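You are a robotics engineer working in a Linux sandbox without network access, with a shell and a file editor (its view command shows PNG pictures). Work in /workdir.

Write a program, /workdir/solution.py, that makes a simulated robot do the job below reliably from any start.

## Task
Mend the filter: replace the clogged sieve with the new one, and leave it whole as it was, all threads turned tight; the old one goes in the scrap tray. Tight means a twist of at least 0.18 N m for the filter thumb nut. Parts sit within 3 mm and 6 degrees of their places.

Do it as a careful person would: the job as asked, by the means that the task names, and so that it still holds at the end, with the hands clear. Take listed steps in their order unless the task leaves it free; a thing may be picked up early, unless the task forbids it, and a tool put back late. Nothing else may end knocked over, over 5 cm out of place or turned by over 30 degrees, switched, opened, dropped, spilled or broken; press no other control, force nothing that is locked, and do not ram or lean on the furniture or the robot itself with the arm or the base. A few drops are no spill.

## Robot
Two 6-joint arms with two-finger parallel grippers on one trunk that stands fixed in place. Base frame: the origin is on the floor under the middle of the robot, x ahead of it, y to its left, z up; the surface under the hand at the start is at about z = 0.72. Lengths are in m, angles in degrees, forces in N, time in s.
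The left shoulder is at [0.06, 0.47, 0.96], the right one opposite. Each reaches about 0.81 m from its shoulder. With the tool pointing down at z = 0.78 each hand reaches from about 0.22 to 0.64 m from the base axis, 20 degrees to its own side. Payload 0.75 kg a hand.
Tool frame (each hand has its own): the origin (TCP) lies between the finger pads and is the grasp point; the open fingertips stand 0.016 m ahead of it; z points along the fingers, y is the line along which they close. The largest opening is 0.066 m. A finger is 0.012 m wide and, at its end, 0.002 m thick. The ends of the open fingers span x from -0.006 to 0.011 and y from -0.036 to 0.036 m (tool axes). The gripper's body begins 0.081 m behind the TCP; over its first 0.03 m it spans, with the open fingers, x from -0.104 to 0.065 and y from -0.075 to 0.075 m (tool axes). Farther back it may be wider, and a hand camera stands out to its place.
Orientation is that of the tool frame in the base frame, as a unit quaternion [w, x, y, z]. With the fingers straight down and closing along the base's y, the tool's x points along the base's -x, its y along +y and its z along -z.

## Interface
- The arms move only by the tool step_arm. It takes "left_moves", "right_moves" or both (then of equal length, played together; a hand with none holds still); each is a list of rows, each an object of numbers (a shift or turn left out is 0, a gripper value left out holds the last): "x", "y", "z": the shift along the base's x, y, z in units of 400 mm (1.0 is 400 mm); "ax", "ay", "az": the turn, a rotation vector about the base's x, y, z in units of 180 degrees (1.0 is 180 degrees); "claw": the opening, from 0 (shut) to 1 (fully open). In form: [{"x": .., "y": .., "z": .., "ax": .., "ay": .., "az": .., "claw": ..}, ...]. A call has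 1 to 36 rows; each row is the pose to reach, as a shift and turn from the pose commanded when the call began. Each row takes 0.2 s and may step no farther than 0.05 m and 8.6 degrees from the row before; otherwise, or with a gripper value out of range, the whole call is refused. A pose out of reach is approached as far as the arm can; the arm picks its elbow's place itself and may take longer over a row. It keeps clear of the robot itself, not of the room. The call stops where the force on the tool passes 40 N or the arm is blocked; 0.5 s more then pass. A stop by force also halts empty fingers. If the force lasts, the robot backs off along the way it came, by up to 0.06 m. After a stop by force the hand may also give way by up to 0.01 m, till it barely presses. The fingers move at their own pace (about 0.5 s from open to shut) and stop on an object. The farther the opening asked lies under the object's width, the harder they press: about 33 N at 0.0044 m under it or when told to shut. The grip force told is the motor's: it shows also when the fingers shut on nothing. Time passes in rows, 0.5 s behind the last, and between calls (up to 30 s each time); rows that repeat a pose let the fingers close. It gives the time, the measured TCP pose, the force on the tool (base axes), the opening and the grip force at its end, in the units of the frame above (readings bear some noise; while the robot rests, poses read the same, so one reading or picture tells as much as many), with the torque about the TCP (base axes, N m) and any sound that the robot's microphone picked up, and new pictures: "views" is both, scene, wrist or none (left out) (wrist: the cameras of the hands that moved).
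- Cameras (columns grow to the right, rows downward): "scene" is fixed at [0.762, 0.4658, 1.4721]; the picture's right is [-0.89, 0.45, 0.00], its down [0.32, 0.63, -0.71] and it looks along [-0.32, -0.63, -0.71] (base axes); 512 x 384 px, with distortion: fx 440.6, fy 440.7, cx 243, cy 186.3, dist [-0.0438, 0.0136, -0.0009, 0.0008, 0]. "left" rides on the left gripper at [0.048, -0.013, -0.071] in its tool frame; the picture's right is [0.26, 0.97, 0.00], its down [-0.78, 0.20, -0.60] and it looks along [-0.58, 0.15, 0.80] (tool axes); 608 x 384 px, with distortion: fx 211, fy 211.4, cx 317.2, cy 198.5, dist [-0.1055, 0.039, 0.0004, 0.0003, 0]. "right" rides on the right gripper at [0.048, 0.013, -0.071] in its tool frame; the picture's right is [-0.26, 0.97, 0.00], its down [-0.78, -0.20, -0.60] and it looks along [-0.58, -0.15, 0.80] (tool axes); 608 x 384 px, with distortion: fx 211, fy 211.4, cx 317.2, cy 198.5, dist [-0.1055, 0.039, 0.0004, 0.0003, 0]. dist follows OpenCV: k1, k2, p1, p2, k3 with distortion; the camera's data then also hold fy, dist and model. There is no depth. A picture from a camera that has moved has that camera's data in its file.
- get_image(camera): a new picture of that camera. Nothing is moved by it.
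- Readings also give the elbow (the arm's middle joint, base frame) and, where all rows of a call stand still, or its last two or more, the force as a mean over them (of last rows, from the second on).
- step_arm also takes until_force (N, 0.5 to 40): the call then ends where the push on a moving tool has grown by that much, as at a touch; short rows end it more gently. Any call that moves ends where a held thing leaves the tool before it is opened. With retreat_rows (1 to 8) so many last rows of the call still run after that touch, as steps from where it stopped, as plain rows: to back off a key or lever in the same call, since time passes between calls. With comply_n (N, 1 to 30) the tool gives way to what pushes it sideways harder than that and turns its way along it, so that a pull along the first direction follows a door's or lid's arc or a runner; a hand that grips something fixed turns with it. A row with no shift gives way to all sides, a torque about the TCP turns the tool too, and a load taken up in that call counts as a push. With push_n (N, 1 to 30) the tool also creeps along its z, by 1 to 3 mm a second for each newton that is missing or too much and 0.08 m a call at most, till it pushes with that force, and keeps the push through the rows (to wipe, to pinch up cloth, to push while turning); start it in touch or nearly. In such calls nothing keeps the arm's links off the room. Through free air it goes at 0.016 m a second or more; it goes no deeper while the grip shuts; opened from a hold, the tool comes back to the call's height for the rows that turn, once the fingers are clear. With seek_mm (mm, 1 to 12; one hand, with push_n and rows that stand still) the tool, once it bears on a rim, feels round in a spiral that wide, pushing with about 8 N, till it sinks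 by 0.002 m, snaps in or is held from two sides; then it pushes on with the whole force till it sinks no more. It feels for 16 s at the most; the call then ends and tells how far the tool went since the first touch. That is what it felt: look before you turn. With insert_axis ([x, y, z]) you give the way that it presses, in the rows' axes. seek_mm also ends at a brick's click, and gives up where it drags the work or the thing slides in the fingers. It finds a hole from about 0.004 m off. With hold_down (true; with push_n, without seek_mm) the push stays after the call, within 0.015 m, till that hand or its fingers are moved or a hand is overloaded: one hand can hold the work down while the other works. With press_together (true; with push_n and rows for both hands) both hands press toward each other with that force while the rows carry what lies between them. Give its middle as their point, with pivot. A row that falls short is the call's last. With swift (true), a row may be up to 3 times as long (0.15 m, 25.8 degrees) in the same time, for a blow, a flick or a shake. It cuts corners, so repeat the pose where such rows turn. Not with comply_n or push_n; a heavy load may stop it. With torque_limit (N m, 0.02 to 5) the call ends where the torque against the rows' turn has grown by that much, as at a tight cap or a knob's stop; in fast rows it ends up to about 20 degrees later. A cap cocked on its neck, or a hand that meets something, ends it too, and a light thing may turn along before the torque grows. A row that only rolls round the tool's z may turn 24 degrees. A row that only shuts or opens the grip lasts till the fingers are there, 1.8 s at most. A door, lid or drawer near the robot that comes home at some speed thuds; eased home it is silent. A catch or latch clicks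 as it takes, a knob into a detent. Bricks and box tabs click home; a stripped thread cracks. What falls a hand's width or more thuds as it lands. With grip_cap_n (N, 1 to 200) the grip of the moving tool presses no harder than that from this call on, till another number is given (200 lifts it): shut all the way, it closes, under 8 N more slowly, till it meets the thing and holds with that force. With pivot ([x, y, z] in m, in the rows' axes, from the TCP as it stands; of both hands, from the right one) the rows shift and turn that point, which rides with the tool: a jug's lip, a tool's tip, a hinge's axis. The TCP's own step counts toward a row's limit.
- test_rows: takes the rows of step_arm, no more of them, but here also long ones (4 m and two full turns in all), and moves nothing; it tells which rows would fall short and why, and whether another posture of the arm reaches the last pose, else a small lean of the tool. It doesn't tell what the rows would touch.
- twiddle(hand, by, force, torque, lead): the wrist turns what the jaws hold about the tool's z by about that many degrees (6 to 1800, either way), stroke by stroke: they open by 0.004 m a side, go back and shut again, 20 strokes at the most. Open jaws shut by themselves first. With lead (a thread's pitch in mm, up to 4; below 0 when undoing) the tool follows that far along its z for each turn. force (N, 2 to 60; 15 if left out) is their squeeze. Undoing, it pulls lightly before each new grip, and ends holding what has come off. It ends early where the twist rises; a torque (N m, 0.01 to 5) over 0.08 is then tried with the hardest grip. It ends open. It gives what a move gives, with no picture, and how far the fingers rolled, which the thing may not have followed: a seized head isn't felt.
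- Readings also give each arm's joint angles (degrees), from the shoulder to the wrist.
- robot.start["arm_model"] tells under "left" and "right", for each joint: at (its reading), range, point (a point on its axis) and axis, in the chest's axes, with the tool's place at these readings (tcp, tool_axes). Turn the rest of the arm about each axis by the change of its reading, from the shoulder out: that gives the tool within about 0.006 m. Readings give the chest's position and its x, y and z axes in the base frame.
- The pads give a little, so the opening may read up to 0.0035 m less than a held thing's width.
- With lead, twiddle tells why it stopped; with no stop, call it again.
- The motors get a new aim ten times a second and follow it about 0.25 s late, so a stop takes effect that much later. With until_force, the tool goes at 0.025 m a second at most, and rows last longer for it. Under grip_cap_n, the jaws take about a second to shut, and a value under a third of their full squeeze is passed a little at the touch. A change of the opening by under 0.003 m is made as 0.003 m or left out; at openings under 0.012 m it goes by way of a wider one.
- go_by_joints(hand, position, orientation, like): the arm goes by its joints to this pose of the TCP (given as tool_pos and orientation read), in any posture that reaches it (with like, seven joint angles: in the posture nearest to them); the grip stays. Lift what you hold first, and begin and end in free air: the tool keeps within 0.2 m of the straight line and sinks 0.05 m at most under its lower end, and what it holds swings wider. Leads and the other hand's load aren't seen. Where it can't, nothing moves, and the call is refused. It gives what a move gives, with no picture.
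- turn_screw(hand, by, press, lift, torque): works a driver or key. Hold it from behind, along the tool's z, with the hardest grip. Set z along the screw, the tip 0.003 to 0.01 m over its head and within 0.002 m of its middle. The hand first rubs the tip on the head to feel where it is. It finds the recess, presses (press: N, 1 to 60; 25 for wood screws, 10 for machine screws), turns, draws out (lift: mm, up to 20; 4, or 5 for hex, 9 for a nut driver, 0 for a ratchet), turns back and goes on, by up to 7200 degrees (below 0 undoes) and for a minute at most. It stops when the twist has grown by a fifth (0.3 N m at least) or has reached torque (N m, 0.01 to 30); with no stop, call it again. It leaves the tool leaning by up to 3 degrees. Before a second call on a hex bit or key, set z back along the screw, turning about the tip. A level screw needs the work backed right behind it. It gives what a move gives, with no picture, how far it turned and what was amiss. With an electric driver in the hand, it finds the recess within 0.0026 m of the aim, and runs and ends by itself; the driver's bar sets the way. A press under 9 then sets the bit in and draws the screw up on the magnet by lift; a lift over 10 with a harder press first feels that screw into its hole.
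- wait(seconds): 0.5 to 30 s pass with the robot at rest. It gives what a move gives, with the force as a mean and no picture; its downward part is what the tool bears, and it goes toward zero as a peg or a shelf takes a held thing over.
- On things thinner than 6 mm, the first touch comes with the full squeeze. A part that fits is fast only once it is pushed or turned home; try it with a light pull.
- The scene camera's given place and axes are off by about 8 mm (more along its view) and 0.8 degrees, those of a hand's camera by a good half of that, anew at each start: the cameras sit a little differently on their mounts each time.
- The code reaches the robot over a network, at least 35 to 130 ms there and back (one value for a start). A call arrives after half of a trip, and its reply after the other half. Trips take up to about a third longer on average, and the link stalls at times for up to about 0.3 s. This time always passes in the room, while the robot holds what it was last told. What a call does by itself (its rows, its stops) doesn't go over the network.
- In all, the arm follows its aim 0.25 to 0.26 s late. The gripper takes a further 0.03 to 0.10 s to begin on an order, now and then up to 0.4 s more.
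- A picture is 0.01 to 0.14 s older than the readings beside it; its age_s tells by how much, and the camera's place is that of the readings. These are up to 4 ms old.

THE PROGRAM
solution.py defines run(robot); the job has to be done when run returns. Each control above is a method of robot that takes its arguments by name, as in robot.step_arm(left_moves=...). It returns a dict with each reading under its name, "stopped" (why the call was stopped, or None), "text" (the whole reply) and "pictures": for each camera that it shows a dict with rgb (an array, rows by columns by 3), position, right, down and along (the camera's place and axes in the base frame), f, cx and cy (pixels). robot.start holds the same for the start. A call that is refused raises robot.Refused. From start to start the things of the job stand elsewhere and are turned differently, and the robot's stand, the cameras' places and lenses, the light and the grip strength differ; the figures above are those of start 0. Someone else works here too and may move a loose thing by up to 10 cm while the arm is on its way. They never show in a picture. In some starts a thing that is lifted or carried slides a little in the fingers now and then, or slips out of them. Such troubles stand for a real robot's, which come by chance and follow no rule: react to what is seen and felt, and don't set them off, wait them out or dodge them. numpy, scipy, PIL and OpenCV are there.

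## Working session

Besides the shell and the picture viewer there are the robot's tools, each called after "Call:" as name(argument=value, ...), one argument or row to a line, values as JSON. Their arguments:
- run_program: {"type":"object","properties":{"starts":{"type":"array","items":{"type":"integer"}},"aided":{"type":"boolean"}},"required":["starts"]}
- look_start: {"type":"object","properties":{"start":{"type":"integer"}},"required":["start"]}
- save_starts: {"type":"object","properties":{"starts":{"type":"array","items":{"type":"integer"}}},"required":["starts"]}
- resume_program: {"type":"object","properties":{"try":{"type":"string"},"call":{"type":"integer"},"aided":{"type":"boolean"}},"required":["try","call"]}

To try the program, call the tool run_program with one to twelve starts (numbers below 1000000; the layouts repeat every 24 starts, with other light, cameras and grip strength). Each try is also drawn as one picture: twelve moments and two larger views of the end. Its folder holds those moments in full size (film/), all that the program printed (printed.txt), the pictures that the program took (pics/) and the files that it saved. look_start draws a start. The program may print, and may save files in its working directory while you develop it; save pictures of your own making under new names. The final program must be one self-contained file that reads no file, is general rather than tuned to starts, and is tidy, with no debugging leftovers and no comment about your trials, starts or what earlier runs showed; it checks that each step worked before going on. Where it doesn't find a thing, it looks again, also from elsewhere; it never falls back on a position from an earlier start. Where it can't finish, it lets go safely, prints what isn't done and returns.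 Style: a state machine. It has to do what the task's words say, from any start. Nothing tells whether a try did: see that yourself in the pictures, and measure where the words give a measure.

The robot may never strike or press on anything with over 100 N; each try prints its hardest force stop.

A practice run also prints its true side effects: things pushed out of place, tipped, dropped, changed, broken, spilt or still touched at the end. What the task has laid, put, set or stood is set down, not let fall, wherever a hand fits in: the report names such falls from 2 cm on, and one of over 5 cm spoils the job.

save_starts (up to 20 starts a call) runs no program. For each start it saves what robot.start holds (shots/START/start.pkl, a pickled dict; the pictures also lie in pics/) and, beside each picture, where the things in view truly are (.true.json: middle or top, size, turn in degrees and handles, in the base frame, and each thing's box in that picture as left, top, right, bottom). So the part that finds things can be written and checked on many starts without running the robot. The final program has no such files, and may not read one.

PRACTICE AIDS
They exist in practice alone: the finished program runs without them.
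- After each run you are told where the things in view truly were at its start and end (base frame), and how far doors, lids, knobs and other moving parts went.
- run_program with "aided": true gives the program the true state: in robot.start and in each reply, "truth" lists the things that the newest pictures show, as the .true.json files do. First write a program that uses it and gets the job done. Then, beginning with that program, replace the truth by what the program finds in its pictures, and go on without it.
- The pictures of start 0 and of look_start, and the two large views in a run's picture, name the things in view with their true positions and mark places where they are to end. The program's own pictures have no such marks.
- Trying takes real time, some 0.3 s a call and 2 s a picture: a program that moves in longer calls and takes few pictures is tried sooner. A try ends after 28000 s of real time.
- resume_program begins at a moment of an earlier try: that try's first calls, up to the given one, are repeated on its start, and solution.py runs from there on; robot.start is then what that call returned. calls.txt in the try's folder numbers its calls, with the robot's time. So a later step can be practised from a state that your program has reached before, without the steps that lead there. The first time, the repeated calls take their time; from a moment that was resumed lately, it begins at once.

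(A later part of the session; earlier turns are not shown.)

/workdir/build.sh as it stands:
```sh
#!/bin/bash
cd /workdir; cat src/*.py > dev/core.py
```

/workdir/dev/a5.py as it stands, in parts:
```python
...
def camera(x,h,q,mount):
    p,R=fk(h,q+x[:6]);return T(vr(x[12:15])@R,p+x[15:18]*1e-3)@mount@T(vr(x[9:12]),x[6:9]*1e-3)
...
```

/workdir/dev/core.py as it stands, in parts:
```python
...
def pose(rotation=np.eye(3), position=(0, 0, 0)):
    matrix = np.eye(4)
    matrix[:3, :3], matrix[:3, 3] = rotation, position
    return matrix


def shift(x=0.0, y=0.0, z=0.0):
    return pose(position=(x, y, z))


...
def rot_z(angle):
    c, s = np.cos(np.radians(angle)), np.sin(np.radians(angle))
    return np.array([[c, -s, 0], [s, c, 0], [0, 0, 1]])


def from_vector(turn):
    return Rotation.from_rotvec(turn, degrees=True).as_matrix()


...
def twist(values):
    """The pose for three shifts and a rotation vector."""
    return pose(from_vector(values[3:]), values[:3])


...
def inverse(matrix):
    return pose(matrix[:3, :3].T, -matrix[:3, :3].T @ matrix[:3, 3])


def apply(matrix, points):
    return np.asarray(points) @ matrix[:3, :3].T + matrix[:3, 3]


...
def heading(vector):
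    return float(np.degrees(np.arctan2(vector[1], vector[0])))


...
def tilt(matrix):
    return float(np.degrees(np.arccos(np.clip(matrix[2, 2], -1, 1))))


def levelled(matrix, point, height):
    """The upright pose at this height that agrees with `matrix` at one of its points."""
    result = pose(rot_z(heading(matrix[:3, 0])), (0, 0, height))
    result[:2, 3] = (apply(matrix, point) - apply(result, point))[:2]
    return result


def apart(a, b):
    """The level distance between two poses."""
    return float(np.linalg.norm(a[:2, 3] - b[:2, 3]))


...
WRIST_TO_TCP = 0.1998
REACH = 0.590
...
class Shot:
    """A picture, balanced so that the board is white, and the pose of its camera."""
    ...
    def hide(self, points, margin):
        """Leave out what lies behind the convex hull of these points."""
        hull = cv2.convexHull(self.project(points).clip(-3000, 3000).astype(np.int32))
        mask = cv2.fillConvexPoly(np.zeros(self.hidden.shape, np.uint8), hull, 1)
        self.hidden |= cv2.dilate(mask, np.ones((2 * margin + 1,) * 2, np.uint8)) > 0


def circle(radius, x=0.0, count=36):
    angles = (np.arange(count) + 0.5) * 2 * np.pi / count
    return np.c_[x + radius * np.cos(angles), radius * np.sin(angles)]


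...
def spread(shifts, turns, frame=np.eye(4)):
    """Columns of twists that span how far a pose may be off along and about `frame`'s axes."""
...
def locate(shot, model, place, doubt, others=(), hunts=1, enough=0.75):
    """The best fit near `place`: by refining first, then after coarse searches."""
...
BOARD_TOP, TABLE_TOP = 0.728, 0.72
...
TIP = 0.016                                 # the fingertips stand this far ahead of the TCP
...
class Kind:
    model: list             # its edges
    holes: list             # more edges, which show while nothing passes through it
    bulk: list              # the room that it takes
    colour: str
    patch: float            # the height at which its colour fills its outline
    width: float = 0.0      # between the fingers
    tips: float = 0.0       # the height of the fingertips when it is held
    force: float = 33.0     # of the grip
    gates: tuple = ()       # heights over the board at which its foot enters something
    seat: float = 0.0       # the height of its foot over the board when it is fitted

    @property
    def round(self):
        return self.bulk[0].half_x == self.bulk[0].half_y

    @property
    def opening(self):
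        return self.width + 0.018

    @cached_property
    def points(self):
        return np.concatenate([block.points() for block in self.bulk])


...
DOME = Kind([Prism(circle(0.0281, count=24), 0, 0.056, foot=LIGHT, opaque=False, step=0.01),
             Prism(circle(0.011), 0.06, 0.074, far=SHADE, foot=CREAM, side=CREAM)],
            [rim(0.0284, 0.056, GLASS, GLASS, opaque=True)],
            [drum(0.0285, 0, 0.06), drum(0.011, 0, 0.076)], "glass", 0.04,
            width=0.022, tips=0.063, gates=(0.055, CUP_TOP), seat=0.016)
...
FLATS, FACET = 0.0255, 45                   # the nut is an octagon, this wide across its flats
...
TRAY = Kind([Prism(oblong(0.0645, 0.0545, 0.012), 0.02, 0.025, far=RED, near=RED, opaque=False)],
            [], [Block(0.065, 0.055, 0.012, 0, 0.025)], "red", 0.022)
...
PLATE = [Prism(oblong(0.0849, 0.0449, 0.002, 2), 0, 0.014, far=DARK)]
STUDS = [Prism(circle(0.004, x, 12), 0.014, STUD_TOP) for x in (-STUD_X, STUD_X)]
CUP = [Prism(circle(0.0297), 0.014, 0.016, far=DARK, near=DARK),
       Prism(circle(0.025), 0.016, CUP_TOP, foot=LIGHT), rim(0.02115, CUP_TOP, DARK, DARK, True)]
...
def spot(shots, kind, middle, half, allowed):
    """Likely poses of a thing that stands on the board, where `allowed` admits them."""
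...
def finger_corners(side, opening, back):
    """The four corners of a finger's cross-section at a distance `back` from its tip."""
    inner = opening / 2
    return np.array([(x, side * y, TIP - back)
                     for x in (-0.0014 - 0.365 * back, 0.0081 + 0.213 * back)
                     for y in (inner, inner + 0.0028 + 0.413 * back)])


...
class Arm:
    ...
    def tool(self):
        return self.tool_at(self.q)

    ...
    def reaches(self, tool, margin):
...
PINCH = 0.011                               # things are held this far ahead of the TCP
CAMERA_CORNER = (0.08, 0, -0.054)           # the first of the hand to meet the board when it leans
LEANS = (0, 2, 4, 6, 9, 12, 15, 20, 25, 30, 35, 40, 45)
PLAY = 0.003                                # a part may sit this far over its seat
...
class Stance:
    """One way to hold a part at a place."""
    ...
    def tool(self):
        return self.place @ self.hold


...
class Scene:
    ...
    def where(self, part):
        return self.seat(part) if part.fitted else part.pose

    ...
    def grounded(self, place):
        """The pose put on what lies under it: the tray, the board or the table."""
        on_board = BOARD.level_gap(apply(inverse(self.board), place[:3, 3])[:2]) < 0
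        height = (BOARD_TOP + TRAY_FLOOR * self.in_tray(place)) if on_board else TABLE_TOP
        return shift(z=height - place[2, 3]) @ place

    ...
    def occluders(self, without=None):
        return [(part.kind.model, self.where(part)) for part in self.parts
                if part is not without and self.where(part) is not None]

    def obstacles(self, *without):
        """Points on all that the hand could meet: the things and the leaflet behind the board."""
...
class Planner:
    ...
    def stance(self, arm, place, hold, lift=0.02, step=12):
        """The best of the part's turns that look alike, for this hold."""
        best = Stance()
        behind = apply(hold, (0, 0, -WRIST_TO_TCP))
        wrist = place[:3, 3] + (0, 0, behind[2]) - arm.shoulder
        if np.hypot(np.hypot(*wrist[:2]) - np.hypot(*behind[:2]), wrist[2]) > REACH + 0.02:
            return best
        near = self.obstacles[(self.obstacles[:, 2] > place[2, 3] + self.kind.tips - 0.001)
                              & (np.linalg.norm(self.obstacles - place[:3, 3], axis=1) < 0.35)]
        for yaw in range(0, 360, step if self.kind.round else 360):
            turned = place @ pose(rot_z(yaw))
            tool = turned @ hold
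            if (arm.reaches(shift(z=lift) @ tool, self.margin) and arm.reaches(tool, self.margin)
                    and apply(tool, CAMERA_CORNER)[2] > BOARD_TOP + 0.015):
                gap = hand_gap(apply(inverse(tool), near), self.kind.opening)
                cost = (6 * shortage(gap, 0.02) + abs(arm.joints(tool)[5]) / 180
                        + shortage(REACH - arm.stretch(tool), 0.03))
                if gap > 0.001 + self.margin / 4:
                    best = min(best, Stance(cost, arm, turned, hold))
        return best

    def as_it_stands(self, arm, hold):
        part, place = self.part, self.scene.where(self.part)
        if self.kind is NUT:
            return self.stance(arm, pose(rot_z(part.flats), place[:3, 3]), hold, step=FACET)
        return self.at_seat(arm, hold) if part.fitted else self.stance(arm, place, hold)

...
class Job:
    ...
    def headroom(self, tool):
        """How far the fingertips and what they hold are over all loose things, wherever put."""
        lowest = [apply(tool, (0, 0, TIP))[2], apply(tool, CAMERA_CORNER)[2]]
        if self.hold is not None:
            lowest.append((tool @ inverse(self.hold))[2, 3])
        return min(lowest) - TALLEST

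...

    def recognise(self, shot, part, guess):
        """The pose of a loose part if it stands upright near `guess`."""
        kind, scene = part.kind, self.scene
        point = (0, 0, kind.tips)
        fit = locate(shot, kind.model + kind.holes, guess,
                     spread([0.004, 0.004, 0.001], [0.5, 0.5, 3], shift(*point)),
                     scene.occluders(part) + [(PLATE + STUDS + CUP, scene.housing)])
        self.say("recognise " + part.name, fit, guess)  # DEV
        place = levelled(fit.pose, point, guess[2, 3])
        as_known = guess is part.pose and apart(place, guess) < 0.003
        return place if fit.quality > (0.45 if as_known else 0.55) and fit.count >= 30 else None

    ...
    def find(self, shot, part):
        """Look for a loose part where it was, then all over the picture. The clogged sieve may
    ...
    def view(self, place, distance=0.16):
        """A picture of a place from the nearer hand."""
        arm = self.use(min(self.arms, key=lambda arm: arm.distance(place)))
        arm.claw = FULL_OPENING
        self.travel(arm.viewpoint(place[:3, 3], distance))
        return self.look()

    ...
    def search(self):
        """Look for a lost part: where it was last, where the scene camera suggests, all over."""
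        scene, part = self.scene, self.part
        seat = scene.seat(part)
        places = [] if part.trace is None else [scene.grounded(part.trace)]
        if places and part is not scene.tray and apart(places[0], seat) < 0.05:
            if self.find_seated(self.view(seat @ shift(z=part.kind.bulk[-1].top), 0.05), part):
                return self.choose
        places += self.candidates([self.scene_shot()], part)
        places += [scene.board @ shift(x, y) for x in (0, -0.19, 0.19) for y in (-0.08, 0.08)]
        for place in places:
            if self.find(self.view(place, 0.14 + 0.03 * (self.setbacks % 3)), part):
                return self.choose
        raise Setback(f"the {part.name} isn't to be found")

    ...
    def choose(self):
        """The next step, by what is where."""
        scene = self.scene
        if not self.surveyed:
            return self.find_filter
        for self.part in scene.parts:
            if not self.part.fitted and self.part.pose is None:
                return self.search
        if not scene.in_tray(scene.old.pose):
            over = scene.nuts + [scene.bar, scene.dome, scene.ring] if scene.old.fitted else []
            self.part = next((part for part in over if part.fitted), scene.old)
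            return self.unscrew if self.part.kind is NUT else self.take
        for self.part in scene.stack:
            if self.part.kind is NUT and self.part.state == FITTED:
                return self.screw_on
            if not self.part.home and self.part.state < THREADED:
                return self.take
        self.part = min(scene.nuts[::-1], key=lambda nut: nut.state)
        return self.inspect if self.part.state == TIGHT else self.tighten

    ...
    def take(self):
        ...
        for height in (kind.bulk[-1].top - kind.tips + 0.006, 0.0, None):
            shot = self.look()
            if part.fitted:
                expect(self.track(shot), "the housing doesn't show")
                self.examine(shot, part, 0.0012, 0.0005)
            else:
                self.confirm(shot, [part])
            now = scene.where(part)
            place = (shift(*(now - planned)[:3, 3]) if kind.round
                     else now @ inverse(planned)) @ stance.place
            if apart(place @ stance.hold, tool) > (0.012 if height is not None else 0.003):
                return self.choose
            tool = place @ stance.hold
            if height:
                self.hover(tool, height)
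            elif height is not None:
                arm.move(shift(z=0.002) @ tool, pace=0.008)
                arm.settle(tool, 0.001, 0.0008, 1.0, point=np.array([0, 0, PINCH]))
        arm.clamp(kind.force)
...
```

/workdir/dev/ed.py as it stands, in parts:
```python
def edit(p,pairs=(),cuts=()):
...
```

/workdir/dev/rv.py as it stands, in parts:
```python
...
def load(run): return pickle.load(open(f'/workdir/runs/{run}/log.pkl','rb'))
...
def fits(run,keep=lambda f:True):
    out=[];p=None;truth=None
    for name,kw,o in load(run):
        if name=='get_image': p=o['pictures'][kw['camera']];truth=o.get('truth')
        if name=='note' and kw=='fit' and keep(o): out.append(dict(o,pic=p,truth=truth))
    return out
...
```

```bash
cd /workdir; ./build.sh; python - <<'E'
import sys;sys.path.insert(0,'dev')
from core import *
import pickle
D=pickle.load(open('tmp/drops.pkl','rb'))
for k,(run,g) in enumerate(D):
    d=g[0]
    p=[o for o in d['parts'] if o[0]==d['part'] and o[3] is not None];p=min(p,key=lambda o:apart(o[3],d['tool']))[3]
    t=[t for t in d['truth'] if d['part'].split()[-1] in t.get('name','')]
    if k==0: print(d['truth'][0])
    t=min(t,key=lambda t:np.hypot(*(np.array(t.get('middle',t.get('top'))[:2])-p[:2,3])))
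    print(k,run,d['part'],{a:b for a,b in t.items() if a not in('name','box','handles')},'H',apply(inverse(d['housing']),p[:3,3])[:2].round(3),'fell',round(d['trace'][2,3]-BOARD_TOP,3))
E
```

```text
{'name': 'filter housing', 'centre': [0.492, -0.12, 0.78], 'size': [0.17, 0.112, 0.105], 'yaw': -122.0, 'tilt': 0, 'foot_top_z': [0.728, 0.833]}Traceback (most recent call last):
  File "<stdin>", line 10, in <module>
  File "<stdin>", line 10, in <lambda>
TypeError: 'NoneType' object is not subscriptable
```

View /workdir/tmp/a.png

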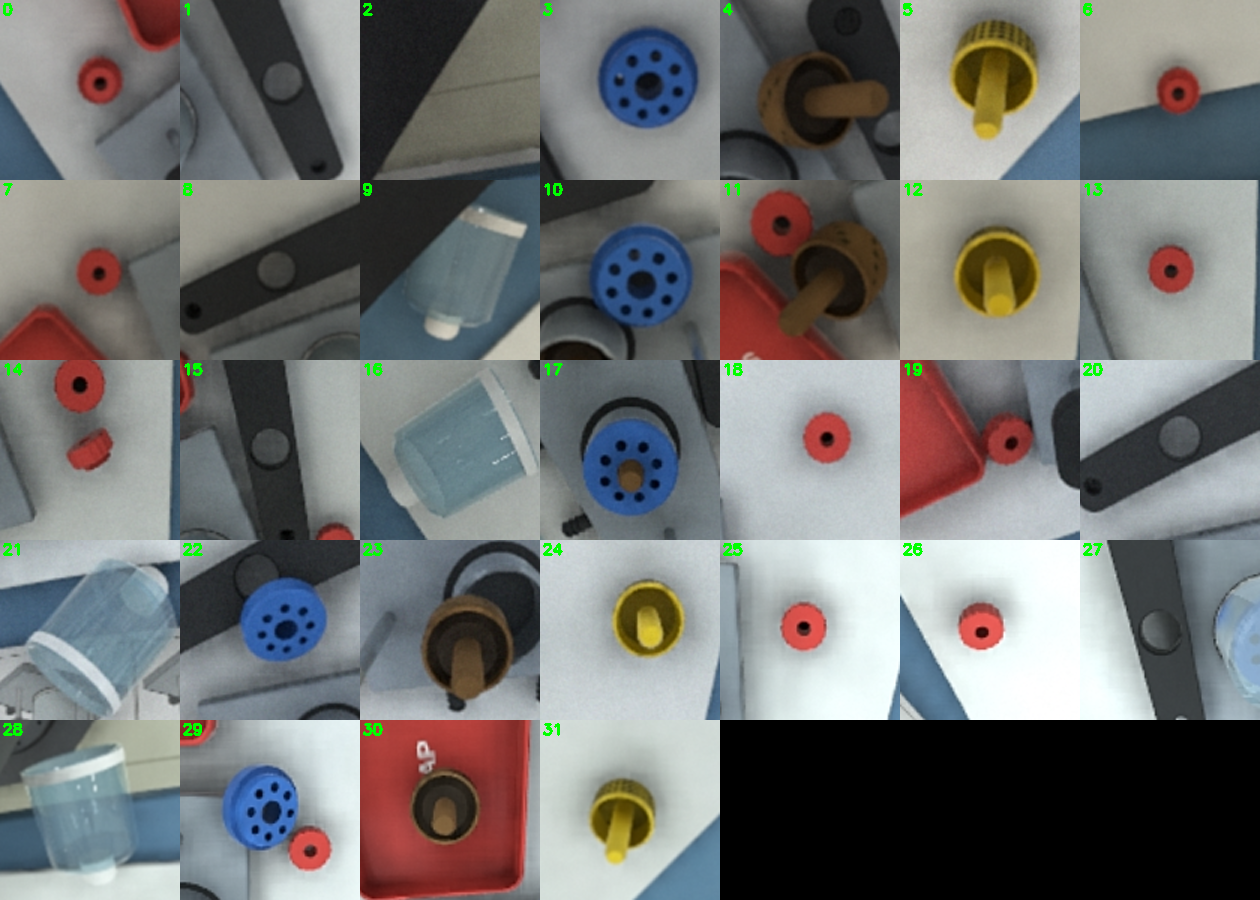

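```bash
cd /workdir; python - <<'E'
import sys;sys.path.insert(0,'dev')
from core import *
import pickle
D=pickle.load(open('tmp/drops.pkl','rb'))
print([t['name'] for t in D[0][1][0]['truth']])
for k,(run,g) in enumerate(D):
    d=g[0]
    p=[o for o in d['parts'] if o[0]==d['part'] and o[3] is not None];p=min(p,key=lambda o:apart(o[3],d['tool']))[3]
    t=[t for v in g for t in v['truth'] if d['part'].split()[-1] in t.get('name','')]
    if not t: print(k,'none');continue
    t=min(t,key=lambda t:np.hypot(*(np.array(t['centre'][:2])-p[:2,3])))
    print(k,run,d['part'],t['centre'],t['yaw'],t['tilt'],t['foot_top_z'],'H',apply(inverse(d['housing']),p[:3,3])[:2].round(3),'fell',round(d['trace'][2,3]-BOARD_TOP,3))
E
```

```text
['filter housing', 'new sieve', 'baffle ring', 'filter dome', 'clamp bar', 'filter thumb nut', 'filter thumb nut', 'clogged sieve', 'scrap tray', 'scrap tray', 'filter service board', 'filter leaflet']
0 start0 thumb nut [0.436, -0.219, 0.735] 81.0 180 [0.728, 0.743] H [-0.115 -0.021] fell 0.121
1 start0 clamp bar [0.422, -0.056, 0.734] -122.0 0 [0.728, 0.74] H [0.019 0.073] fell 0.122
2 start0 filter dome [0.186, 0.13, 0.074] 44.0 90 [0.034, 0.114] H [0.06  0.371] fell 0.126
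3 start0 baffle ring [0.322, -0.067, 0.736] -128.0 180 [0.728, 0.744] H [-0.041  0.153] fell 0.093
4 start0 clogged sieve [0.417, -0.102, 0.765] -73.0 41 [0.726, 0.803] H [-0.023  0.054] fell 0.12
5 start0 new sieve [0.632, 0.133, 0.755] -134.0 0 [0.728, 0.782] H [ 0.289 -0.012] fell 0.076
6 start3 thumb nut [0.575, 0.296, 0.735] 5.0 180 [0.728, 0.743] H [ 0.161 -0.058] fell 0.121
7 start3 thumb nut [0.429, 0.046, 0.735] -29.0 0 [0.728, 0.743] H [-0.106  0.05 ] fell 0.124
8 start3 clamp bar [0.411, 0.133, 0.734] -96.0 0 [0.728, 0.74] H [-0.023  0.081] fell 0.124
9 start3 filter dome [0.206, 0.25, 0.748] 31.0 90 [0.716, 0.781] H [0.06  0.302] fell 0.119
10 start3 baffle ring [0.466, 0.183, 0.752] 150.0 180 [0.744, 0.76] H [0.035 0.035] fell 0.119
11 start3 clogged sieve [0.458, 0.034, 0.76] -23.0 35 [0.724, 0.797] H [-0.112  0.019] fell 0.123
12 start3 new sieve [0.41, 0.403, 0.755] -84.0 0 [0.728, 0.782] H [0.244 0.124] fell 0.128
13 start4 thumb nut [0.356, -0.049, 0.735] 101.0 0 [0.728, 0.743] H [0.01  0.098] fell 0.123
14 start4 thumb nut [0.378, -0.021, 0.741] 162.0 90 [0.723, 0.759] H [0.052 0.092] fell 0.122
15 start4 clamp bar [0.33, -0.125, 0.734] -132.0 0 [0.728, 0.74] H [-0.059  0.072] fell 0.123
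16 start4 filter dome [0.548, -0.159, 0.757] -132.0 90 [0.72, 0.793] H [ 0.037 -0.127] fell 0.094
17 start4 baffle ring [0.424, -0.116, 0.775] -109.0 0 [0.767, 0.783] H [ 0.001 -0.   ] fell 0.093
18 start7 thumb nut [0.483, 0.285, 0.735] -90.0 0 [0.728, 0.743] H [0.14  0.082] fell 0.12
19 start7 thumb nut [0.533, 0.015, 0.739] -28.0 26 [0.725, 0.752] H [-0.11 -0.03] fell 0.121
20 start7 clamp bar [0.423, 0.12, 0.734] -92.0 0 [0.728, 0.74] H [-0.04   0.101] fell 0.121
21 start7 filter dome [0.649, 0.206, 0.755] -116.0 132 [0.699, 0.81] H [ 0.105 -0.094] fell 0.125
22 start7 baffle ring [0.447, 0.123, 0.744] 4.0 29 [0.725, 0.764] H [-0.029  0.079] fell 0.092
23 start7 clogged sieve [0.536, 0.101, 0.8] -106.0 0 [0.773, 0.827] H [-0.027 -0.011] fell 0.122
24 start7 new sieve [0.468, 0.392, 0.755] -89.0 0 [0.728, 0.782] H [0.236 0.131] fell 0.083
25 start9 thumb nut [0.337, -0.008, 0.735] -95.0 0 [0.728, 0.743] H [-0.05   0.088] fell 0.123
26 start9 thumb nut [0.621, -0.043, 0.735] -37.0 0 [0.728, 0.743] H [ 0.143 -0.122] fell 0.12
27 start9 clamp bar [0.462, -0.09, 0.749] -139.0 4 [0.742, 0.756] H [-0.007 -0.055] fell 0.117
28 start9 filter dome [0.231, 0.044, 0.748] -130.0 89 [0.709, 0.787] H [-0.097  0.197] fell 0.123
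29 start9 baffle ring [0.337, -0.047, 0.748] -31.0 146 [0.725, 0.77] H [-0.075  0.059] fell 0.116
30 start9 clogged sieve [0.319, -0.159, 0.759] -131.0 0 [0.732, 0.786] H [-0.162 -0.014] fell 0.121
31 start9 new sieve [0.642, 0.139, 0.755] -139.0 0 [0.728, 0.782] H [0.277 0.001] fell 0.078
```

```bash
cd /workdir; cat > dev/droptest.py <<'E'
import sys;sys.path.insert(0,'/workdir/dev')
from core import *
import pickle,time
D=pickle.load(open('/workdir/tmp/drops.pkl','rb'))
class J(Job):
    def __init__(s): s.hold=None
    def say(s,*a): pass
def setup(d):
    j=J();sc=j.scene=Scene();sc.housing,sc.board=d['housing'],d['board'];cand=[]
    for p,(n,st,x,ps) in zip(sc.parts,d['parts']):
        p.state,p.x,p.pose=st,x,ps
        if n==d['part'] and ps is not None: cand.append(p)
    p=min(cand,key=lambda o:apart(o.pose,d['tool']));true=p.pose;p.pose=None;j.part=p
    shot=Shot(dict(d['pic'],rgb=cv2.imdecode(d['pic']['rgb'][1],1)));shot.camera=d['camera']
    for side in(-1,1): shot.hide(apply(d['tool'],np.concatenate([finger_corners(side,d['opening'],b) for b in(0,.03,.06)])),4)
    return j,p,true,shot
def truth(g,true):
    t=[t for v in g for t in v['truth'] if g[0]['part'].split()[-1] in t.get('name','')]
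    return min(t,key=lambda t:np.hypot(*(np.array(t['centre'][:2])-true[:2,3])))
def fallen(j,shot,part,guess):
    kind,scene=part.kind,j.scene;fits=[]
    others=scene.occluders(part)+[(PLATE+STUDS+CUP,scene.housing)]
    for lean in np.r_[[(0,0)],circle(30,count=6)]:
        middle=shift(z=kind.patch)
        start=guess@middle@pose(from_vector([*lean,0]))@inverse(middle)
        doubt=spread([.004,.004,0],[10,10,.1 if kind.round else 3],middle)
        doubt[:3,2]=.1*(apply(inverse(start),shot.camera[:3,3])-middle[:3,3])
        fits.append(locate(shot,kind.model+kind.holes,start,doubt,others,hunts=1,enough=.85))
    return fits
if __name__=='__main__':
  for k in eval(sys.argv[1]):
    run,g=D[k]
    for i,d in enumerate(g):
        j,p,true,shot=setup(d);sc=j.scene;t=truth(g,true)
        if i==0: print(k,p.name,'tilt',t['tilt'],'z',round((t['centre'][2]-BOARD_TOP)*1e3))
        c=spot([shot],p.kind,true[:3,3],.12,lambda xy:np.ones(xy.shape[:2],bool))
        sco,guess=min(c,key=lambda e:apart(e[1],true));t0=time.time()
        up=locate(shot,p.kind.model+p.kind.holes,guess,spread([0.004, 0.004, 0.001], [0.5, 0.5, 3], shift(z=p.kind.tips)),sc.occluders(p)+[(PLATE+STUDS+CUP,sc.housing)])
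        F=fallen(j,shot,p,guess);F.sort(key=lambda f:-f.quality*min(f.count,40))
        def sh(f):
            m=apply(f.pose,(0,0,p.kind.bulk[-1].top/2));return 'q%.2f n%d t%.0f@%.0f (%.0f %.0f) z%.0f'%(f.quality,f.count,tilt(f.pose),heading(f.pose[:3,2]),*((m[:2]-true[:2,3])*1e3),(m[2]-BOARD_TOP)*1e3)
        print('   s%.2f off%.0f up q%.2f |'%(sco,apart(guess,true)*1e3,up.quality),sh(F[0]),'|',sh(F[1]),'%.1fs'%(time.time()-t0))
E
python dev/droptest.py '[4,11,19,22,23,27,10,29,3,0,5,7,8,13]'
```

```text
4 clogged sieve tilt 41 z 37
   s0.66 off10 up q0.19 | q0.78 n115 t41@150 (-7 3) z38 | q0.77 n114 t41@150 (-7 3) z38 0.7s
   s0.90 off11 up q0.87 | q0.90 n115 t0@179 (-9 5) z24 | q0.90 n115 t0@-92 (-9 5) z24 0.4s
   s0.89 off11 up q0.86 | q0.89 n115 t0@72 (-10 4) z24 | q0.89 n115 t1@127 (-10 4) z24 0.3s
   s0.96 off11 up q0.87 | q0.88 n117 t1@-91 (-10 5) z25 | q0.88 n117 t0@-141 (-10 5) z25 0.4s
11 clogged sieve tilt 35 z 32
   s0.78 off13 up q0.22 | q0.77 n114 t34@-99 (3 4) z33 | q0.73 n114 t35@-99 (3 4) z33 0.7s
   s0.94 off3 up q0.84 | q0.89 n125 t3@-138 (1 3) z25 | q0.87 n125 t2@-139 (1 3) z26 0.4s
   s0.96 off3 up q0.83 | q0.89 n125 t2@97 (0 3) z26 | q0.88 n125 t2@89 (0 3) z26 0.6s
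   s0.95 off3 up q0.79 | q0.82 n125 t2@-84 (1 3) z26 | q0.82 n125 t2@-124 (1 3) z26 0.7s
19 thumb nut tilt 26 z 11
   s0.89 off12 up q0.57 | q0.89 n62 t28@58 (-2 10) z9 | q0.88 n61 t27@67 (-2 10) z7 0.3s
   s0.78 off6 up q0.54 | q0.94 n42 t27@58 (-2 10) z10 | q0.91 n43 t23@45 (-2 11) z13 0.3s
   s0.90 off11 up q0.58 | q0.86 n63 t26@63 (-2 10) z11 | q0.86 n64 t26@57 (-2 10) z11 0.4s
   s0.88 off11 up q0.50 | q0.93 n63 t25@58 (-2 10) z10 | q0.93 n63 t25@60 (-1 10) z9 0.3s
22 baffle ring tilt 29 z 16
   s0.92 off10 up q0.38 | q0.97 n66 t29@-3 (-3 9) z18 | q0.96 n66 t29@-5 (-3 9) z18 0.2s
   s0.89 off7 up q0.42 | q0.95 n66 t29@-5 (-3 8) z18 | q0.95 n66 t30@-3 (-2 8) z18 0.3s
   s0.92 off10 up q0.40 | q0.95 n66 t29@-0 (-3 8) z17 | q0.94 n66 t30@-1 (-3 8) z18 0.3s
   s0.92 off10 up q0.32 | q0.97 n66 t29@-3 (-3 8) z17 | q0.96 n66 t29@-1 (-3 8) z17 0.4s
23 clogged sieve tilt 0 z 72
   s0.53 off10 up q0.26 | q0.80 n116 t0@-55 (-4 11) z72 | q0.53 n100 t20@156 (-5 12) z71 0.4s
   s0.51 off9 up q0.23 | q0.82 n114 t1@-103 (-3 11) z72 | q0.81 n116 t1@-61 (-3 11) z72 0.4s
   s0.54 off27 up q0.36 | q0.86 n113 t1@36 (-3 10) z72 | q0.85 n113 t1@38 (-3 10) z72 0.4s
   s0.52 off10 up q0.24 | q0.82 n115 t1@-20 (-2 10) z71 | q0.54 n100 t20@155 (-4 11) z72 0.4s
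27 clamp bar tilt 4 z 21
   s0.85 off6 up q0.45 | q0.90 n131 t4@-41 (1 -6) z22 | q0.89 n131 t6@-48 (1 -6) z21 0.6s
   s0.77 off12 up q0.39 | q0.85 n130 t12@-50 (1 -6) z22 | q0.85 n130 t10@-51 (1 -6) z22 0.7s
   s0.82 off9 up q0.64 | q0.89 n138 t6@-33 (0 -5) z22 | q0.89 n137 t15@-44 (0 -5) z23 0.6s
   s0.85 off10 up q0.45 | q0.88 n126 t6@-53 (1 -5) z20 | q0.88 n126 t5@-51 (1 -5) z21 0.6s
10 baffle ring tilt 180 z 24
   s0.90 off7 up q0.51 | q0.87 n66 t8@-28 (2 4) z21 | q0.85 n66 t10@-22 (2 4) z21 0.3s
   s0.80 off13 up q0.23 | q0.81 n115 t34@-99 (4 4) z32 | q0.80 n114 t34@-100 (4 4) z33 0.7s
   s0.60 off7 up q0.21 | q0.79 n114 t34@-99 (3 4) z33 | q0.78 n115 t34@-99 (3 4) z33 0.7s
   s0.46 off6 up q0.32 | q0.79 n115 t34@-98 (3 4) z32 | q0.78 n115 t34@-99 (3 4) z33 0.7s
29 baffle ring tilt 146 z 20
   s0.86 off6 up q0.53 | q0.66 n66 t31@140 (4 -7) z13 | q0.66 n66 t31@132 (3 -7) z14 0.4s
   s0.76 off9 up q0.47 | q0.87 n66 t40@132 (3 -7) z17 | q0.86 n66 t41@130 (3 -7) z16 0.4s
   s0.86 off5 up q0.37 | q0.57 n66 t38@130 (1 -5) z18 | q0.55 n66 t37@131 (1 -5) z19 0.4s
   s0.85 off6 up q0.40 | q0.61 n66 t30@132 (3 -7) z16 | q0.56 n66 t40@130 (2 -6) z19 0.4s
3 baffle ring tilt 180 z 8
   s0.85 off9 up q0.71 | q0.89 n66 t5@63 (-8 3) z4 | q0.88 n66 t6@55 (-8 3) z4 0.2s
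   s0.72 off6 up q0.23 | q0.76 n115 t41@150 (-7 3) z37 | q0.76 n115 t41@151 (-7 3) z37 0.7s
   s0.60 off10 up q0.32 | q0.82 n115 t42@149 (-8 3) z38 | q0.81 n113 t42@150 (-8 3) z37 0.7s
   s0.80 off0 up q0.25 | q0.77 n114 t41@149 (-7 3) z37 | q0.76 n115 t41@149 (-7 3) z37 0.7s
0 thumb nut tilt 180 z 7
   s0.94 off8 up q0.73 | q0.92 n66 t8@33 (-5 4) z-4 | q0.92 n66 t12@42 (-5 4) z-5 0.2s
   s0.93 off9 up q0.75 | q0.91 n66 t5@-53 (-7 2) z-0 | q0.89 n66 t8@-27 (-7 1) z-1 0.2s
   s0.94 off7 up q0.73 | q0.93 n66 t9@119 (-8 6) z-1 | q0.92 n66 t13@116 (-8 6) z-0 0.3s
   s0.96 off8 up q0.73 | q0.88 n66 t8@28 (-6 4) z1 | q0.87 n66 t11@23 (-7 4) z1 0.3s
5 new sieve tilt 0 z 27
   s0.56 off10 up q0.88 | q0.89 n115 t1@150 (-9 4) z24 | q0.89 n115 t1@156 (-9 4) z24 0.7s
7 thumb nut tilt 0 z 7
   s0.96 off6 up q0.85 | q0.88 n66 t1@-152 (5 3) z4 | q0.86 n66 t11@86 (5 2) z5 0.3s
   s0.96 off4 up q0.79 | q0.85 n66 t1@160 (3 2) z4 | q0.84 n66 t14@18 (2 2) z4 0.4s
   s0.96 off6 up q0.86 | q0.91 n66 t2@-176 (4 5) z4 | q0.87 n66 t15@-168 (4 4) z6 0.3s
   s0.97 off5 up q0.87 | q0.87 n66 t7@-136 (5 3) z5 | q0.86 n66 t3@-71 (4 3) z5 0.4s
8 clamp bar tilt 0 z 6
   s0.94 off3 up q0.95 | q0.96 n136 t4@-174 (2 3) z6 | q0.95 n135 t2@-156 (2 3) z6 0.2s
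   s0.93 off3 up q0.97 | q0.98 n132 t1@-44 (2 3) z7 | q0.98 n132 t1@-35 (2 2) z7 0.3s
   s0.94 off3 up q0.96 | q0.96 n142 t1@148 (2 3) z7 | q0.96 n142 t1@150 (2 3) z7 0.5s
   s0.88 off4 up q0.92 | q0.93 n125 t1@-136 (2 3) z5 | q0.93 n125 t1@-134 (2 3) z6 0.6s
13 thumb nut tilt 0 z 7
   s0.94 off1 up q0.85 | q0.93 n66 t12@-93 (0 2) z3 | q0.92 n66 t15@-112 (1 1) z5 0.2s
   s0.98 off1 up q0.88 | q0.93 n66 t1@88 (-0 -1) z6 | q0.89 n66 t3@12 (-1 -1) z7 0.3s
   s0.96 off1 up q0.86 | q0.93 n66 t5@-45 (-2 1) z4 | q0.92 n66 t1@52 (-2 1) z3 0.1s
   s0.96 off1 up q0.86 | q0.89 n66 t3@-162 (0 -0) z5 | q0.87 n66 t4@-45 (0 0) z5 0.2s
```

```bash
cd /workdir; cp -r src tmp/src_before_B; cat dev/ed.py; python - <<'E'
import sys;sys.path.insert(0,'dev')
from ed import edit
edit('src/10_geometry.py',[('''def apart(a, b):''','''def carried(before, after):
    """The move that takes a round thing from one pose to another, less its spin."""
    turn = from_vector(np.degrees(np.cross(before[:3, 2], after[:3, 2])))
    return pose(turn, after[:3, 3] - turn @ before[:3, 3])


def apart(a, b):''')])
edit('src/50_scene.py',[
('''CAMERA_CORNER = (0.08, 0, -0.054)           # the first of the hand to meet the board when it leans
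''','''CORNERS = [(0.08, 0, -0.054), (-0.104, 0, -0.081)]  # these meet the board first as the hand leans
'''),
('''    @property
    def seat(self):
''','''    @property
    def propped(self):
        """Whether it has fallen and rests on another thing."""
        return self.pose is not None and tilt(self.pose) > 0

    @property
    def seat(self):
'''),
('''        best = Stance()
        behind = apply(hold, (0, 0, -WRIST_TO_TCP))
        wrist = place[:3, 3] + (0, 0, behind[2]) - arm.shoulder
        if np.hypot(np.hypot(*wrist[:2]) - np.hypot(*behind[:2]), wrist[2]) > REACH + 0.02:
            return best
        near = self.obstacles[(self.obstacles[:, 2] > place[2, 3] + self.kind.tips - 0.001)
''','''        best, slope = Stance(), np.hypot(*place[:2, 2])
        behind = apply(hold, (0, 0, -WRIST_TO_TCP))
        wrist = apply(place, (0, 0, behind[2])) - arm.shoulder
        least = np.hypot(np.hypot(*wrist[:2]) - np.hypot(*behind[:2]), wrist[2])
        if least > REACH + 0.02 + 0.1 * slope:
            return best
        tips = apply(place, (0, 0, self.kind.tips))[2] - 0.01 * slope
        near = self.obstacles[(self.obstacles[:, 2] > tips - 0.001)
'''),
('''            if (arm.reaches(shift(z=lift) @ tool, self.margin) and arm.reaches(tool, self.margin)
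                    and apply(tool, CAMERA_CORNER)[2] > BOARD_TOP + 0.015):
''','''            if (abs(tool[2, 1] - hold[2, 1]) < 0.22
                    and apply(tool, CORNERS)[:, 2].min() > BOARD_TOP + 0.015
                    and arm.reaches(shift(z=lift) @ tool, self.margin)
                    and arm.reaches(tool, self.margin)):
'''),
('''            return self.stance(arm, pose(rot_z(part.flats), place[:3, 3]), hold, step=FACET)
''','''            turn = pose(rot_z(part.flats - heading(place[:3, 0])))
            return self.stance(arm, place @ turn, hold, step=FACET)
'''),
])
edit('src/60_job.py',[
('''        lowest = [apply(tool, (0, 0, TIP))[2], apply(tool, CAMERA_CORNER)[2]]
''','''        lowest = list(apply(tool, CORNERS + [(0, 0, TIP)])[:, 2])
'''),
('''    def recognise(self, shot, part, guess):
        """The pose of a loose part if it stands upright near `guess`."""
        kind, scene = part.kind, self.scene
        point = (0, 0, kind.tips)
        fit = locate(shot, kind.model + kind.holes, guess,
                     spread([0.004, 0.004, 0.001], [0.5, 0.5, 3], shift(*point)),
                     scene.occluders(part) + [(PLATE + STUDS + CUP, scene.housing)])
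        self.say("recognise " + part.name, fit, guess)  # DEV
        place = levelled(fit.pose, point, guess[2, 3])
''','''    def outline(self, shot, part, guess, freedom=0.0):
        """Fit a loose part near `guess`; with freedom it may lean and lie nearer or farther."""
        kind, scene, point = part.kind, self.scene, shift(z=part.kind.tips)
        doubt = spread([0.004, 0.004, 0.001],
                       [0.5 + 10 * freedom * kind.round, 0.5 + 10 * freedom, 3], point)
        doubt[:3, 2] += 0.1 * freedom * (inverse(guess @ point) @ shot.camera)[:3, 3]
        return locate(shot, kind.model + kind.holes, guess, doubt,
                      scene.occluders(part) + [(PLATE + STUDS + CUP, scene.housing)],
                      enough=0.75 + 0.1 * freedom)

    def find_propped(self, shot, part):
        """Look for a fallen part that rests on another thing or leans against it."""
        scene, kind, middle = self.scene, part.kind, shift(z=part.kind.patch)
        leans = np.r_[[(0, 0)], circle(30, count=6 * kind.round)]
        twins = [scene.where(other) for other in scene.parts if other.kind is kind]
        for score, guess in spot([shot], kind, scene.board[:3, 3], 0.38, lambda xy: True):
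            starts = [guess @ middle @ twist([0, 0, 0, *lean, 0]) @ inverse(middle)
                      for lean in leans if score > 0.45]
            fits = [self.outline(shot, part, start, 1.0) for start in starts]
            for fit in sorted(fits, key=lambda fit: -fit.quality * min(fit.count, 40))[:1]:
                upright = self.outline(shot, part, scene.grounded(guess))
                self.say("propped %.2f" % upright.quality, fit, guess)  # DEV
                if (fit.count >= 40 and fit.quality > max(0.72, upright.quality + 0.2)
                        and fit.pose[2, 3] > scene.grounded(guess)[2, 3]
                        and all(twin is None or apart(twin, fit.pose) > 0.015 for twin in twins)):
                    part.pose = fit.pose
                    return True
        return False

    def recognise(self, shot, part, guess):
        """The pose of a loose part if it stands as `guess` does, and near it."""
        propped = tilt(guess) > 0
        fit = self.outline(shot, part, guess, 0.15 * propped)
        self.say("recognise " + part.name, fit, guess)  # DEV
        place = fit.pose if propped else levelled(fit.pose, (0, 0, part.kind.tips), guess[2, 3])
'''),
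('''            if self.find(self.view(place, 0.14 + 0.03 * (self.setbacks % 3)), part):
                return self.choose
''','''            shot = self.view(place, 0.14 + 0.03 * (self.setbacks % 3))
            may_lean = part.trace is not None and part.kind not in (TRAY, DOME)
            if (may_lean and self.find_propped(shot, part)) or self.find(shot, part):
                return self.choose
'''),
('''                return self.search
        if not scene.in_tray''','''                return self.search
            if self.part.propped:
                return self.take
        if not scene.in_tray'''),
('''            place = (shift(*(now - planned)[:3, 3]) if kind.round
                     else now @ inverse(planned)) @ stance.place
''','''            place = (carried(planned, now) if kind.round else now @ inverse(planned)) @ stance.place
'''),
])
E
grep -n CAMERA_CORNER src/* dev/*.py | grep -v core.py | grep -v solution_
```

```text
def edit(p,pairs=(),cuts=()):
    p='/workdir/src/'+p;s=open(p).read()
    for a,b in pairs:
        assert a in s,a
        s=s.replace(a,b)
    for a,b,new in cuts:
        i=s.index(a);j=s.index(b,i);s=s[:i]+new+s[j:]
    open(p,'w').write(s)
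src/50_scene.py:8:CAMERA_CORNER = (0.08, 0, -0.054)           # the first of the hand to meet the board when it leans
src/50_scene.py:188:                    and apply(tool, CAMERA_CORNER)[2] > BOARD_TOP + 0.015):
src/60_job.py:81:        lowest = [apply(tool, (0, 0, TIP))[2], apply(tool, CAMERA_CORNER)[2]]Traceback (most recent call last):
  File "<stdin>", line 3, in <module>
  File "/workdir/dev/ed.py", line 2, in edit
    p='/workdir/src/'+p;s=open(p).read()
                          ~~~~^^^
FileNotFoundError: [Errno 2] No such file or directory: '/workdir/src/src/10_geometry.py'
```

```bash
cd /workdir; python - <<'E'
import sys;sys.path.insert(0,'dev')
from ed import edit
edit('10_geometry.py',[('''def apart(a, b):''','''def carried(before, after):
    """The move that takes a round thing from one pose to another, less its spin."""
    turn = from_vector(np.degrees(np.cross(before[:3, 2], after[:3, 2])))
    return pose(turn, after[:3, 3] - turn @ before[:3, 3])


def apart(a, b):''')])
edit('50_scene.py',[
('''CAMERA_CORNER = (0.08, 0, -0.054)           # the first of the hand to meet the board when it leans
''','''CORNERS = [(0.08, 0, -0.054), (-0.104, 0, -0.081)]  # these meet the board first as the hand leans
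'''),
('''    @property
    def seat(self):
''','''    @property
    def propped(self):
        """Whether it has fallen and rests on another thing."""
        return self.pose is not None and tilt(self.pose) > 0

    @property
    def seat(self):
'''),
('''        best = Stance()
        behind = apply(hold, (0, 0, -WRIST_TO_TCP))
        wrist = place[:3, 3] + (0, 0, behind[2]) - arm.shoulder
        if np.hypot(np.hypot(*wrist[:2]) - np.hypot(*behind[:2]), wrist[2]) > REACH + 0.02:
            return best
        near = self.obstacles[(self.obstacles[:, 2] > place[2, 3] + self.kind.tips - 0.001)
''','''        best, slope = Stance(), np.hypot(*place[:2, 2])
        behind = apply(hold, (0, 0, -WRIST_TO_TCP))
        wrist = apply(place, (0, 0, behind[2])) - arm.shoulder
        least = np.hypot(np.hypot(*wrist[:2]) - np.hypot(*behind[:2]), wrist[2])
        if least > REACH + 0.02 + 0.1 * slope:
            return best
        tips = apply(place, (0, 0, self.kind.tips))[2] - 0.01 * slope
        near = self.obstacles[(self.obstacles[:, 2] > tips - 0.001)
'''),
('''            if (arm.reaches(shift(z=lift) @ tool, self.margin) and arm.reaches(tool, self.margin)
                    and apply(tool, CAMERA_CORNER)[2] > BOARD_TOP + 0.015):
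''','''            if (abs(tool[2, 1] - hold[2, 1]) < 0.22
                    and apply(tool, CORNERS)[:, 2].min() > BOARD_TOP + 0.015
                    and arm.reaches(shift(z=lift) @ tool, self.margin)
                    and arm.reaches(tool, self.margin)):
'''),
('''            return self.stance(arm, pose(rot_z(part.flats), place[:3, 3]), hold, step=FACET)
''','''            turn = pose(rot_z(part.flats - heading(place[:3, 0])))
            return self.stance(arm, place @ turn, hold, step=FACET)
'''),
])
edit('60_job.py',[
('''        lowest = [apply(tool, (0, 0, TIP))[2], apply(tool, CAMERA_CORNER)[2]]
''','''        lowest = list(apply(tool, CORNERS + [(0, 0, TIP)])[:, 2])
'''),
('''    def recognise(self, shot, part, guess):
        """The pose of a loose part if it stands upright near `guess`."""
        kind, scene = part.kind, self.scene
        point = (0, 0, kind.tips)
        fit = locate(shot, kind.model + kind.holes, guess,
                     spread([0.004, 0.004, 0.001], [0.5, 0.5, 3], shift(*point)),
                     scene.occluders(part) + [(PLATE + STUDS + CUP, scene.housing)])
        self.say("recognise " + part.name, fit, guess)  # DEV
        place = levelled(fit.pose, point, guess[2, 3])
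''','''    def outline(self, shot, part, guess, freedom=0.0):
        """Fit a loose part near `guess`; with freedom it may lean and lie nearer or farther."""
        kind, scene, point = part.kind, self.scene, shift(z=part.kind.tips)
        doubt = spread([0.004, 0.004, 0.001],
                       [0.5 + 10 * freedom * kind.round, 0.5 + 10 * freedom, 3], point)
        doubt[:3, 2] += 0.1 * freedom * (inverse(guess @ point) @ shot.camera)[:3, 3]
        return locate(shot, kind.model + kind.holes, guess, doubt,
                      scene.occluders(part) + [(PLATE + STUDS + CUP, scene.housing)],
                      enough=0.75 + 0.1 * freedom)

    def find_propped(self, shot, part):
        """Look for a fallen part that rests on another thing or leans against it."""
        scene, kind, middle = self.scene, part.kind, shift(z=part.kind.patch)
        leans = [(0, 0)] + list(circle(30, count=6) if kind.round else [])
        twins = [scene.where(other) for other in scene.parts if other.kind is kind]
        for score, guess in spot([shot], kind, scene.board[:3, 3], 0.38, lambda xy: True):
            if score < 0.45:
                break
            starts = [guess @ middle @ twist([0, 0, 0, x, y, 0]) @ inverse(middle)
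                      for x, y in leans]
            fit = max((self.outline(shot, part, start, 1.0) for start in starts),
                      key=lambda fit: fit.quality * min(fit.count, 40))
            upright = self.outline(shot, part, scene.grounded(guess))
            self.say("propped %.2f" % upright.quality, fit, guess)  # DEV
            if (fit.count >= 40 and fit.quality > max(0.72, upright.quality + 0.2)
                    and fit.pose[2, 3] > upright.pose[2, 3]
                    and all(twin is None or apart(twin, fit.pose) > 0.015 for twin in twins)):
                part.pose = fit.pose
                return True
        return False

    def recognise(self, shot, part, guess):
        """The pose of a loose part if it stands as `guess` does, and near it."""
        propped = tilt(guess) > 0
        fit = self.outline(shot, part, guess, 0.15 * propped)
        self.say("recognise " + part.name, fit, guess)  # DEV
        place = fit.pose if propped else levelled(fit.pose, (0, 0, part.kind.tips), guess[2, 3])
'''),
('''            if self.find(self.view(place, 0.14 + 0.03 * (self.setbacks % 3)), part):
                return self.choose
''','''            shot = self.view(place, 0.14 + 0.03 * (self.setbacks % 3))
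            may_lean = part.trace is not None and part.kind not in (TRAY, DOME)
            if (may_lean and self.find_propped(shot, part)) or self.find(shot, part):
                return self.choose
'''),
('''                return self.search
        if not scene.in_tray''','''                return self.search
            if self.part.propped:
                return self.take
        if not scene.in_tray'''),
('''            place = (shift(*(now - planned)[:3, 3]) if kind.round
                     else now @ inverse(planned)) @ stance.place
''','''            place = (carried(planned, now) if kind.round else now @ inverse(planned)) @ stance.place
'''),
])
E
./build.sh; cat > dev/droptest2.py <<'E'
import sys;sys.path.insert(0,'/workdir/dev')
from droptest import *
V=[d for run,g in D for d in g];last=None
for k,d in enumerate(V):
    if d['part']=='filter dome': continue
    j,p,true,shot=setup(d);t0=time.time()
    try: t=truth([d],true)
    except ValueError: continue
    key=(p.name,t['centre'])
    if key!=last: print('\n%d %s tilt %d z%d:'%(k//4,p.name,t['tilt'],(t['centre'][2]-BOARD_TOP)*1e3),end=' ');last=key
    a=j.find_propped(shot,p);b=a or j.find(shot,p)
    if b:
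        m=apply(p.pose,(0,0,p.kind.bulk[-1].top/2));print('%s t%.0f d%.0f z%.0f |'%('P' if a else 'U',tilt(p.pose),np.hypot(*(m[:2]-true[:2,3]))*1e3,(m[2]-BOARD_TOP)*1e3),end=' ')
    else: print('-- |',end=' ')
E
time python dev/droptest2.py
```

```text
0 thumb nut tilt 180 z7: U t0 d7 z7 | U t0 d8 z7 | U t0 d8 z7 | U t0 d8 z7 | 
1 clamp bar tilt 0 z6: U t0 d8 z6 | U t0 d8 z6 | U t0 d9 z6 | U t0 d9 z6 | 
2 baffle ring tilt 180 z8: U t0 d7 z8 | U t0 d8 z8 | U t0 d8 z8 | U t0 d9 z8 | 
3 clogged sieve tilt 41 z37: P t41 d8 z38 | P t42 d8 z38 | P t41 d8 z37 | P t41 d8 z38 | 
4 new sieve tilt 0 z27: U t0 d11 z27 | U t0 d11 z27 | U t0 d11 z27 | U t0 d11 z27 | 
5 thumb nut tilt 180 z7: U t0 d5 z7 | U t0 d5 z7 | U t0 d4 z7 | U t0 d4 z7 | 
6 thumb nut tilt 0 z7: U t0 d5 z7 | U t0 d4 z7 | U t0 d5 z7 | U t0 d5 z7 | 
7 clamp bar tilt 0 z6: U t0 d4 z6 | U t0 d3 z6 | U t0 d3 z6 | U t0 d4 z6 | 
8 baffle ring tilt 180 z24: P t10 d4 z19 | P t8 d4 z21 | P t7 d5 z20 | P t8 d4 z21 | 
9 clogged sieve tilt 35 z32: P t34 d6 z32 | P t35 d5 z33 | P t34 d5 z33 | P t34 d5 z33 | 
10 new sieve tilt 0 z27: U t0 d4 z27 | U t0 d3 z27 | U t0 d3 z27 | U t0 d3 z27 | 
11 thumb nut tilt 0 z7: U t0 d1 z7 | U t0 d1 z7 | U t0 d1 z7 | U t0 d1 z7 | 
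12 thumb nut tilt 90 z13: -- | -- | -- | -- | 
13 clamp bar tilt 0 z6: U t0 d1 z6 | U t0 d1 z6 | U t0 d1 z6 | U t0 d1 z6 | 
15 baffle ring tilt 0 z47: -- | -- | -- | -- | 
16 thumb nut tilt 0 z7: U t0 d12 z7 | U t0 d11 z7 | U t0 d11 z7 | U t0 d11 z7 | 
17 thumb nut tilt 26 z11: P t23 d10 z8 | P t27 d10 z10 | P t26 d10 z11 | P t24 d10 z10 | 
18 clamp bar tilt 0 z6: U t0 d9 z6 | U t0 d8 z6 | U t0 d8 z6 | U t0 d8 z6 | 
20 baffle ring tilt 29 z16: P t29 d9 z18 | P t29 d9 z17 | P t29 d8 z17 | P t29 d9 z17 | 
21 clogged sieve tilt 0 z72: P t1 d12 z72 | P t1 d11 z72 | P t1 d10 z72 | P t1 d10 z71 | 
22 new sieve tilt 0 z27: U t0 d12 z27 | U t0 d13 z27 | U t0 d12 z27 | U t0 d12 z27 | 
23 thumb nut tilt 0 z7: U t0 d5 z7 | U t0 d5 z7 | U t0 d4 z7 | U t0 d5 z7 | 
24 thumb nut tilt 0 z7: U t0 d7 z7 | U t0 d7 z7 | U t0 d7 z7 | U t0 d7 z7 | 
25 clamp bar tilt 4 z21: P t1 d6 z23 | P t1 d8 z18 | P t0 d6 z21 | P t0 d5 z22 | 
27 baffle ring tilt 146 z20: -- | P t41 d8 z17 | -- | -- | 
28 clogged sieve tilt 0 z31: U t0 d4 z31 | U t0 d6 z31 | U t0 d4 z31 | P t2 d412 z37 | 
29 new sieve tilt 0 z27: U t0 d6 z27 | U t0 d6 z27 | U t0 d6 z27 | U t0 d6 z27 | 
real	1m40.607s
user	1m39.348s
sys	0m1.494s
```

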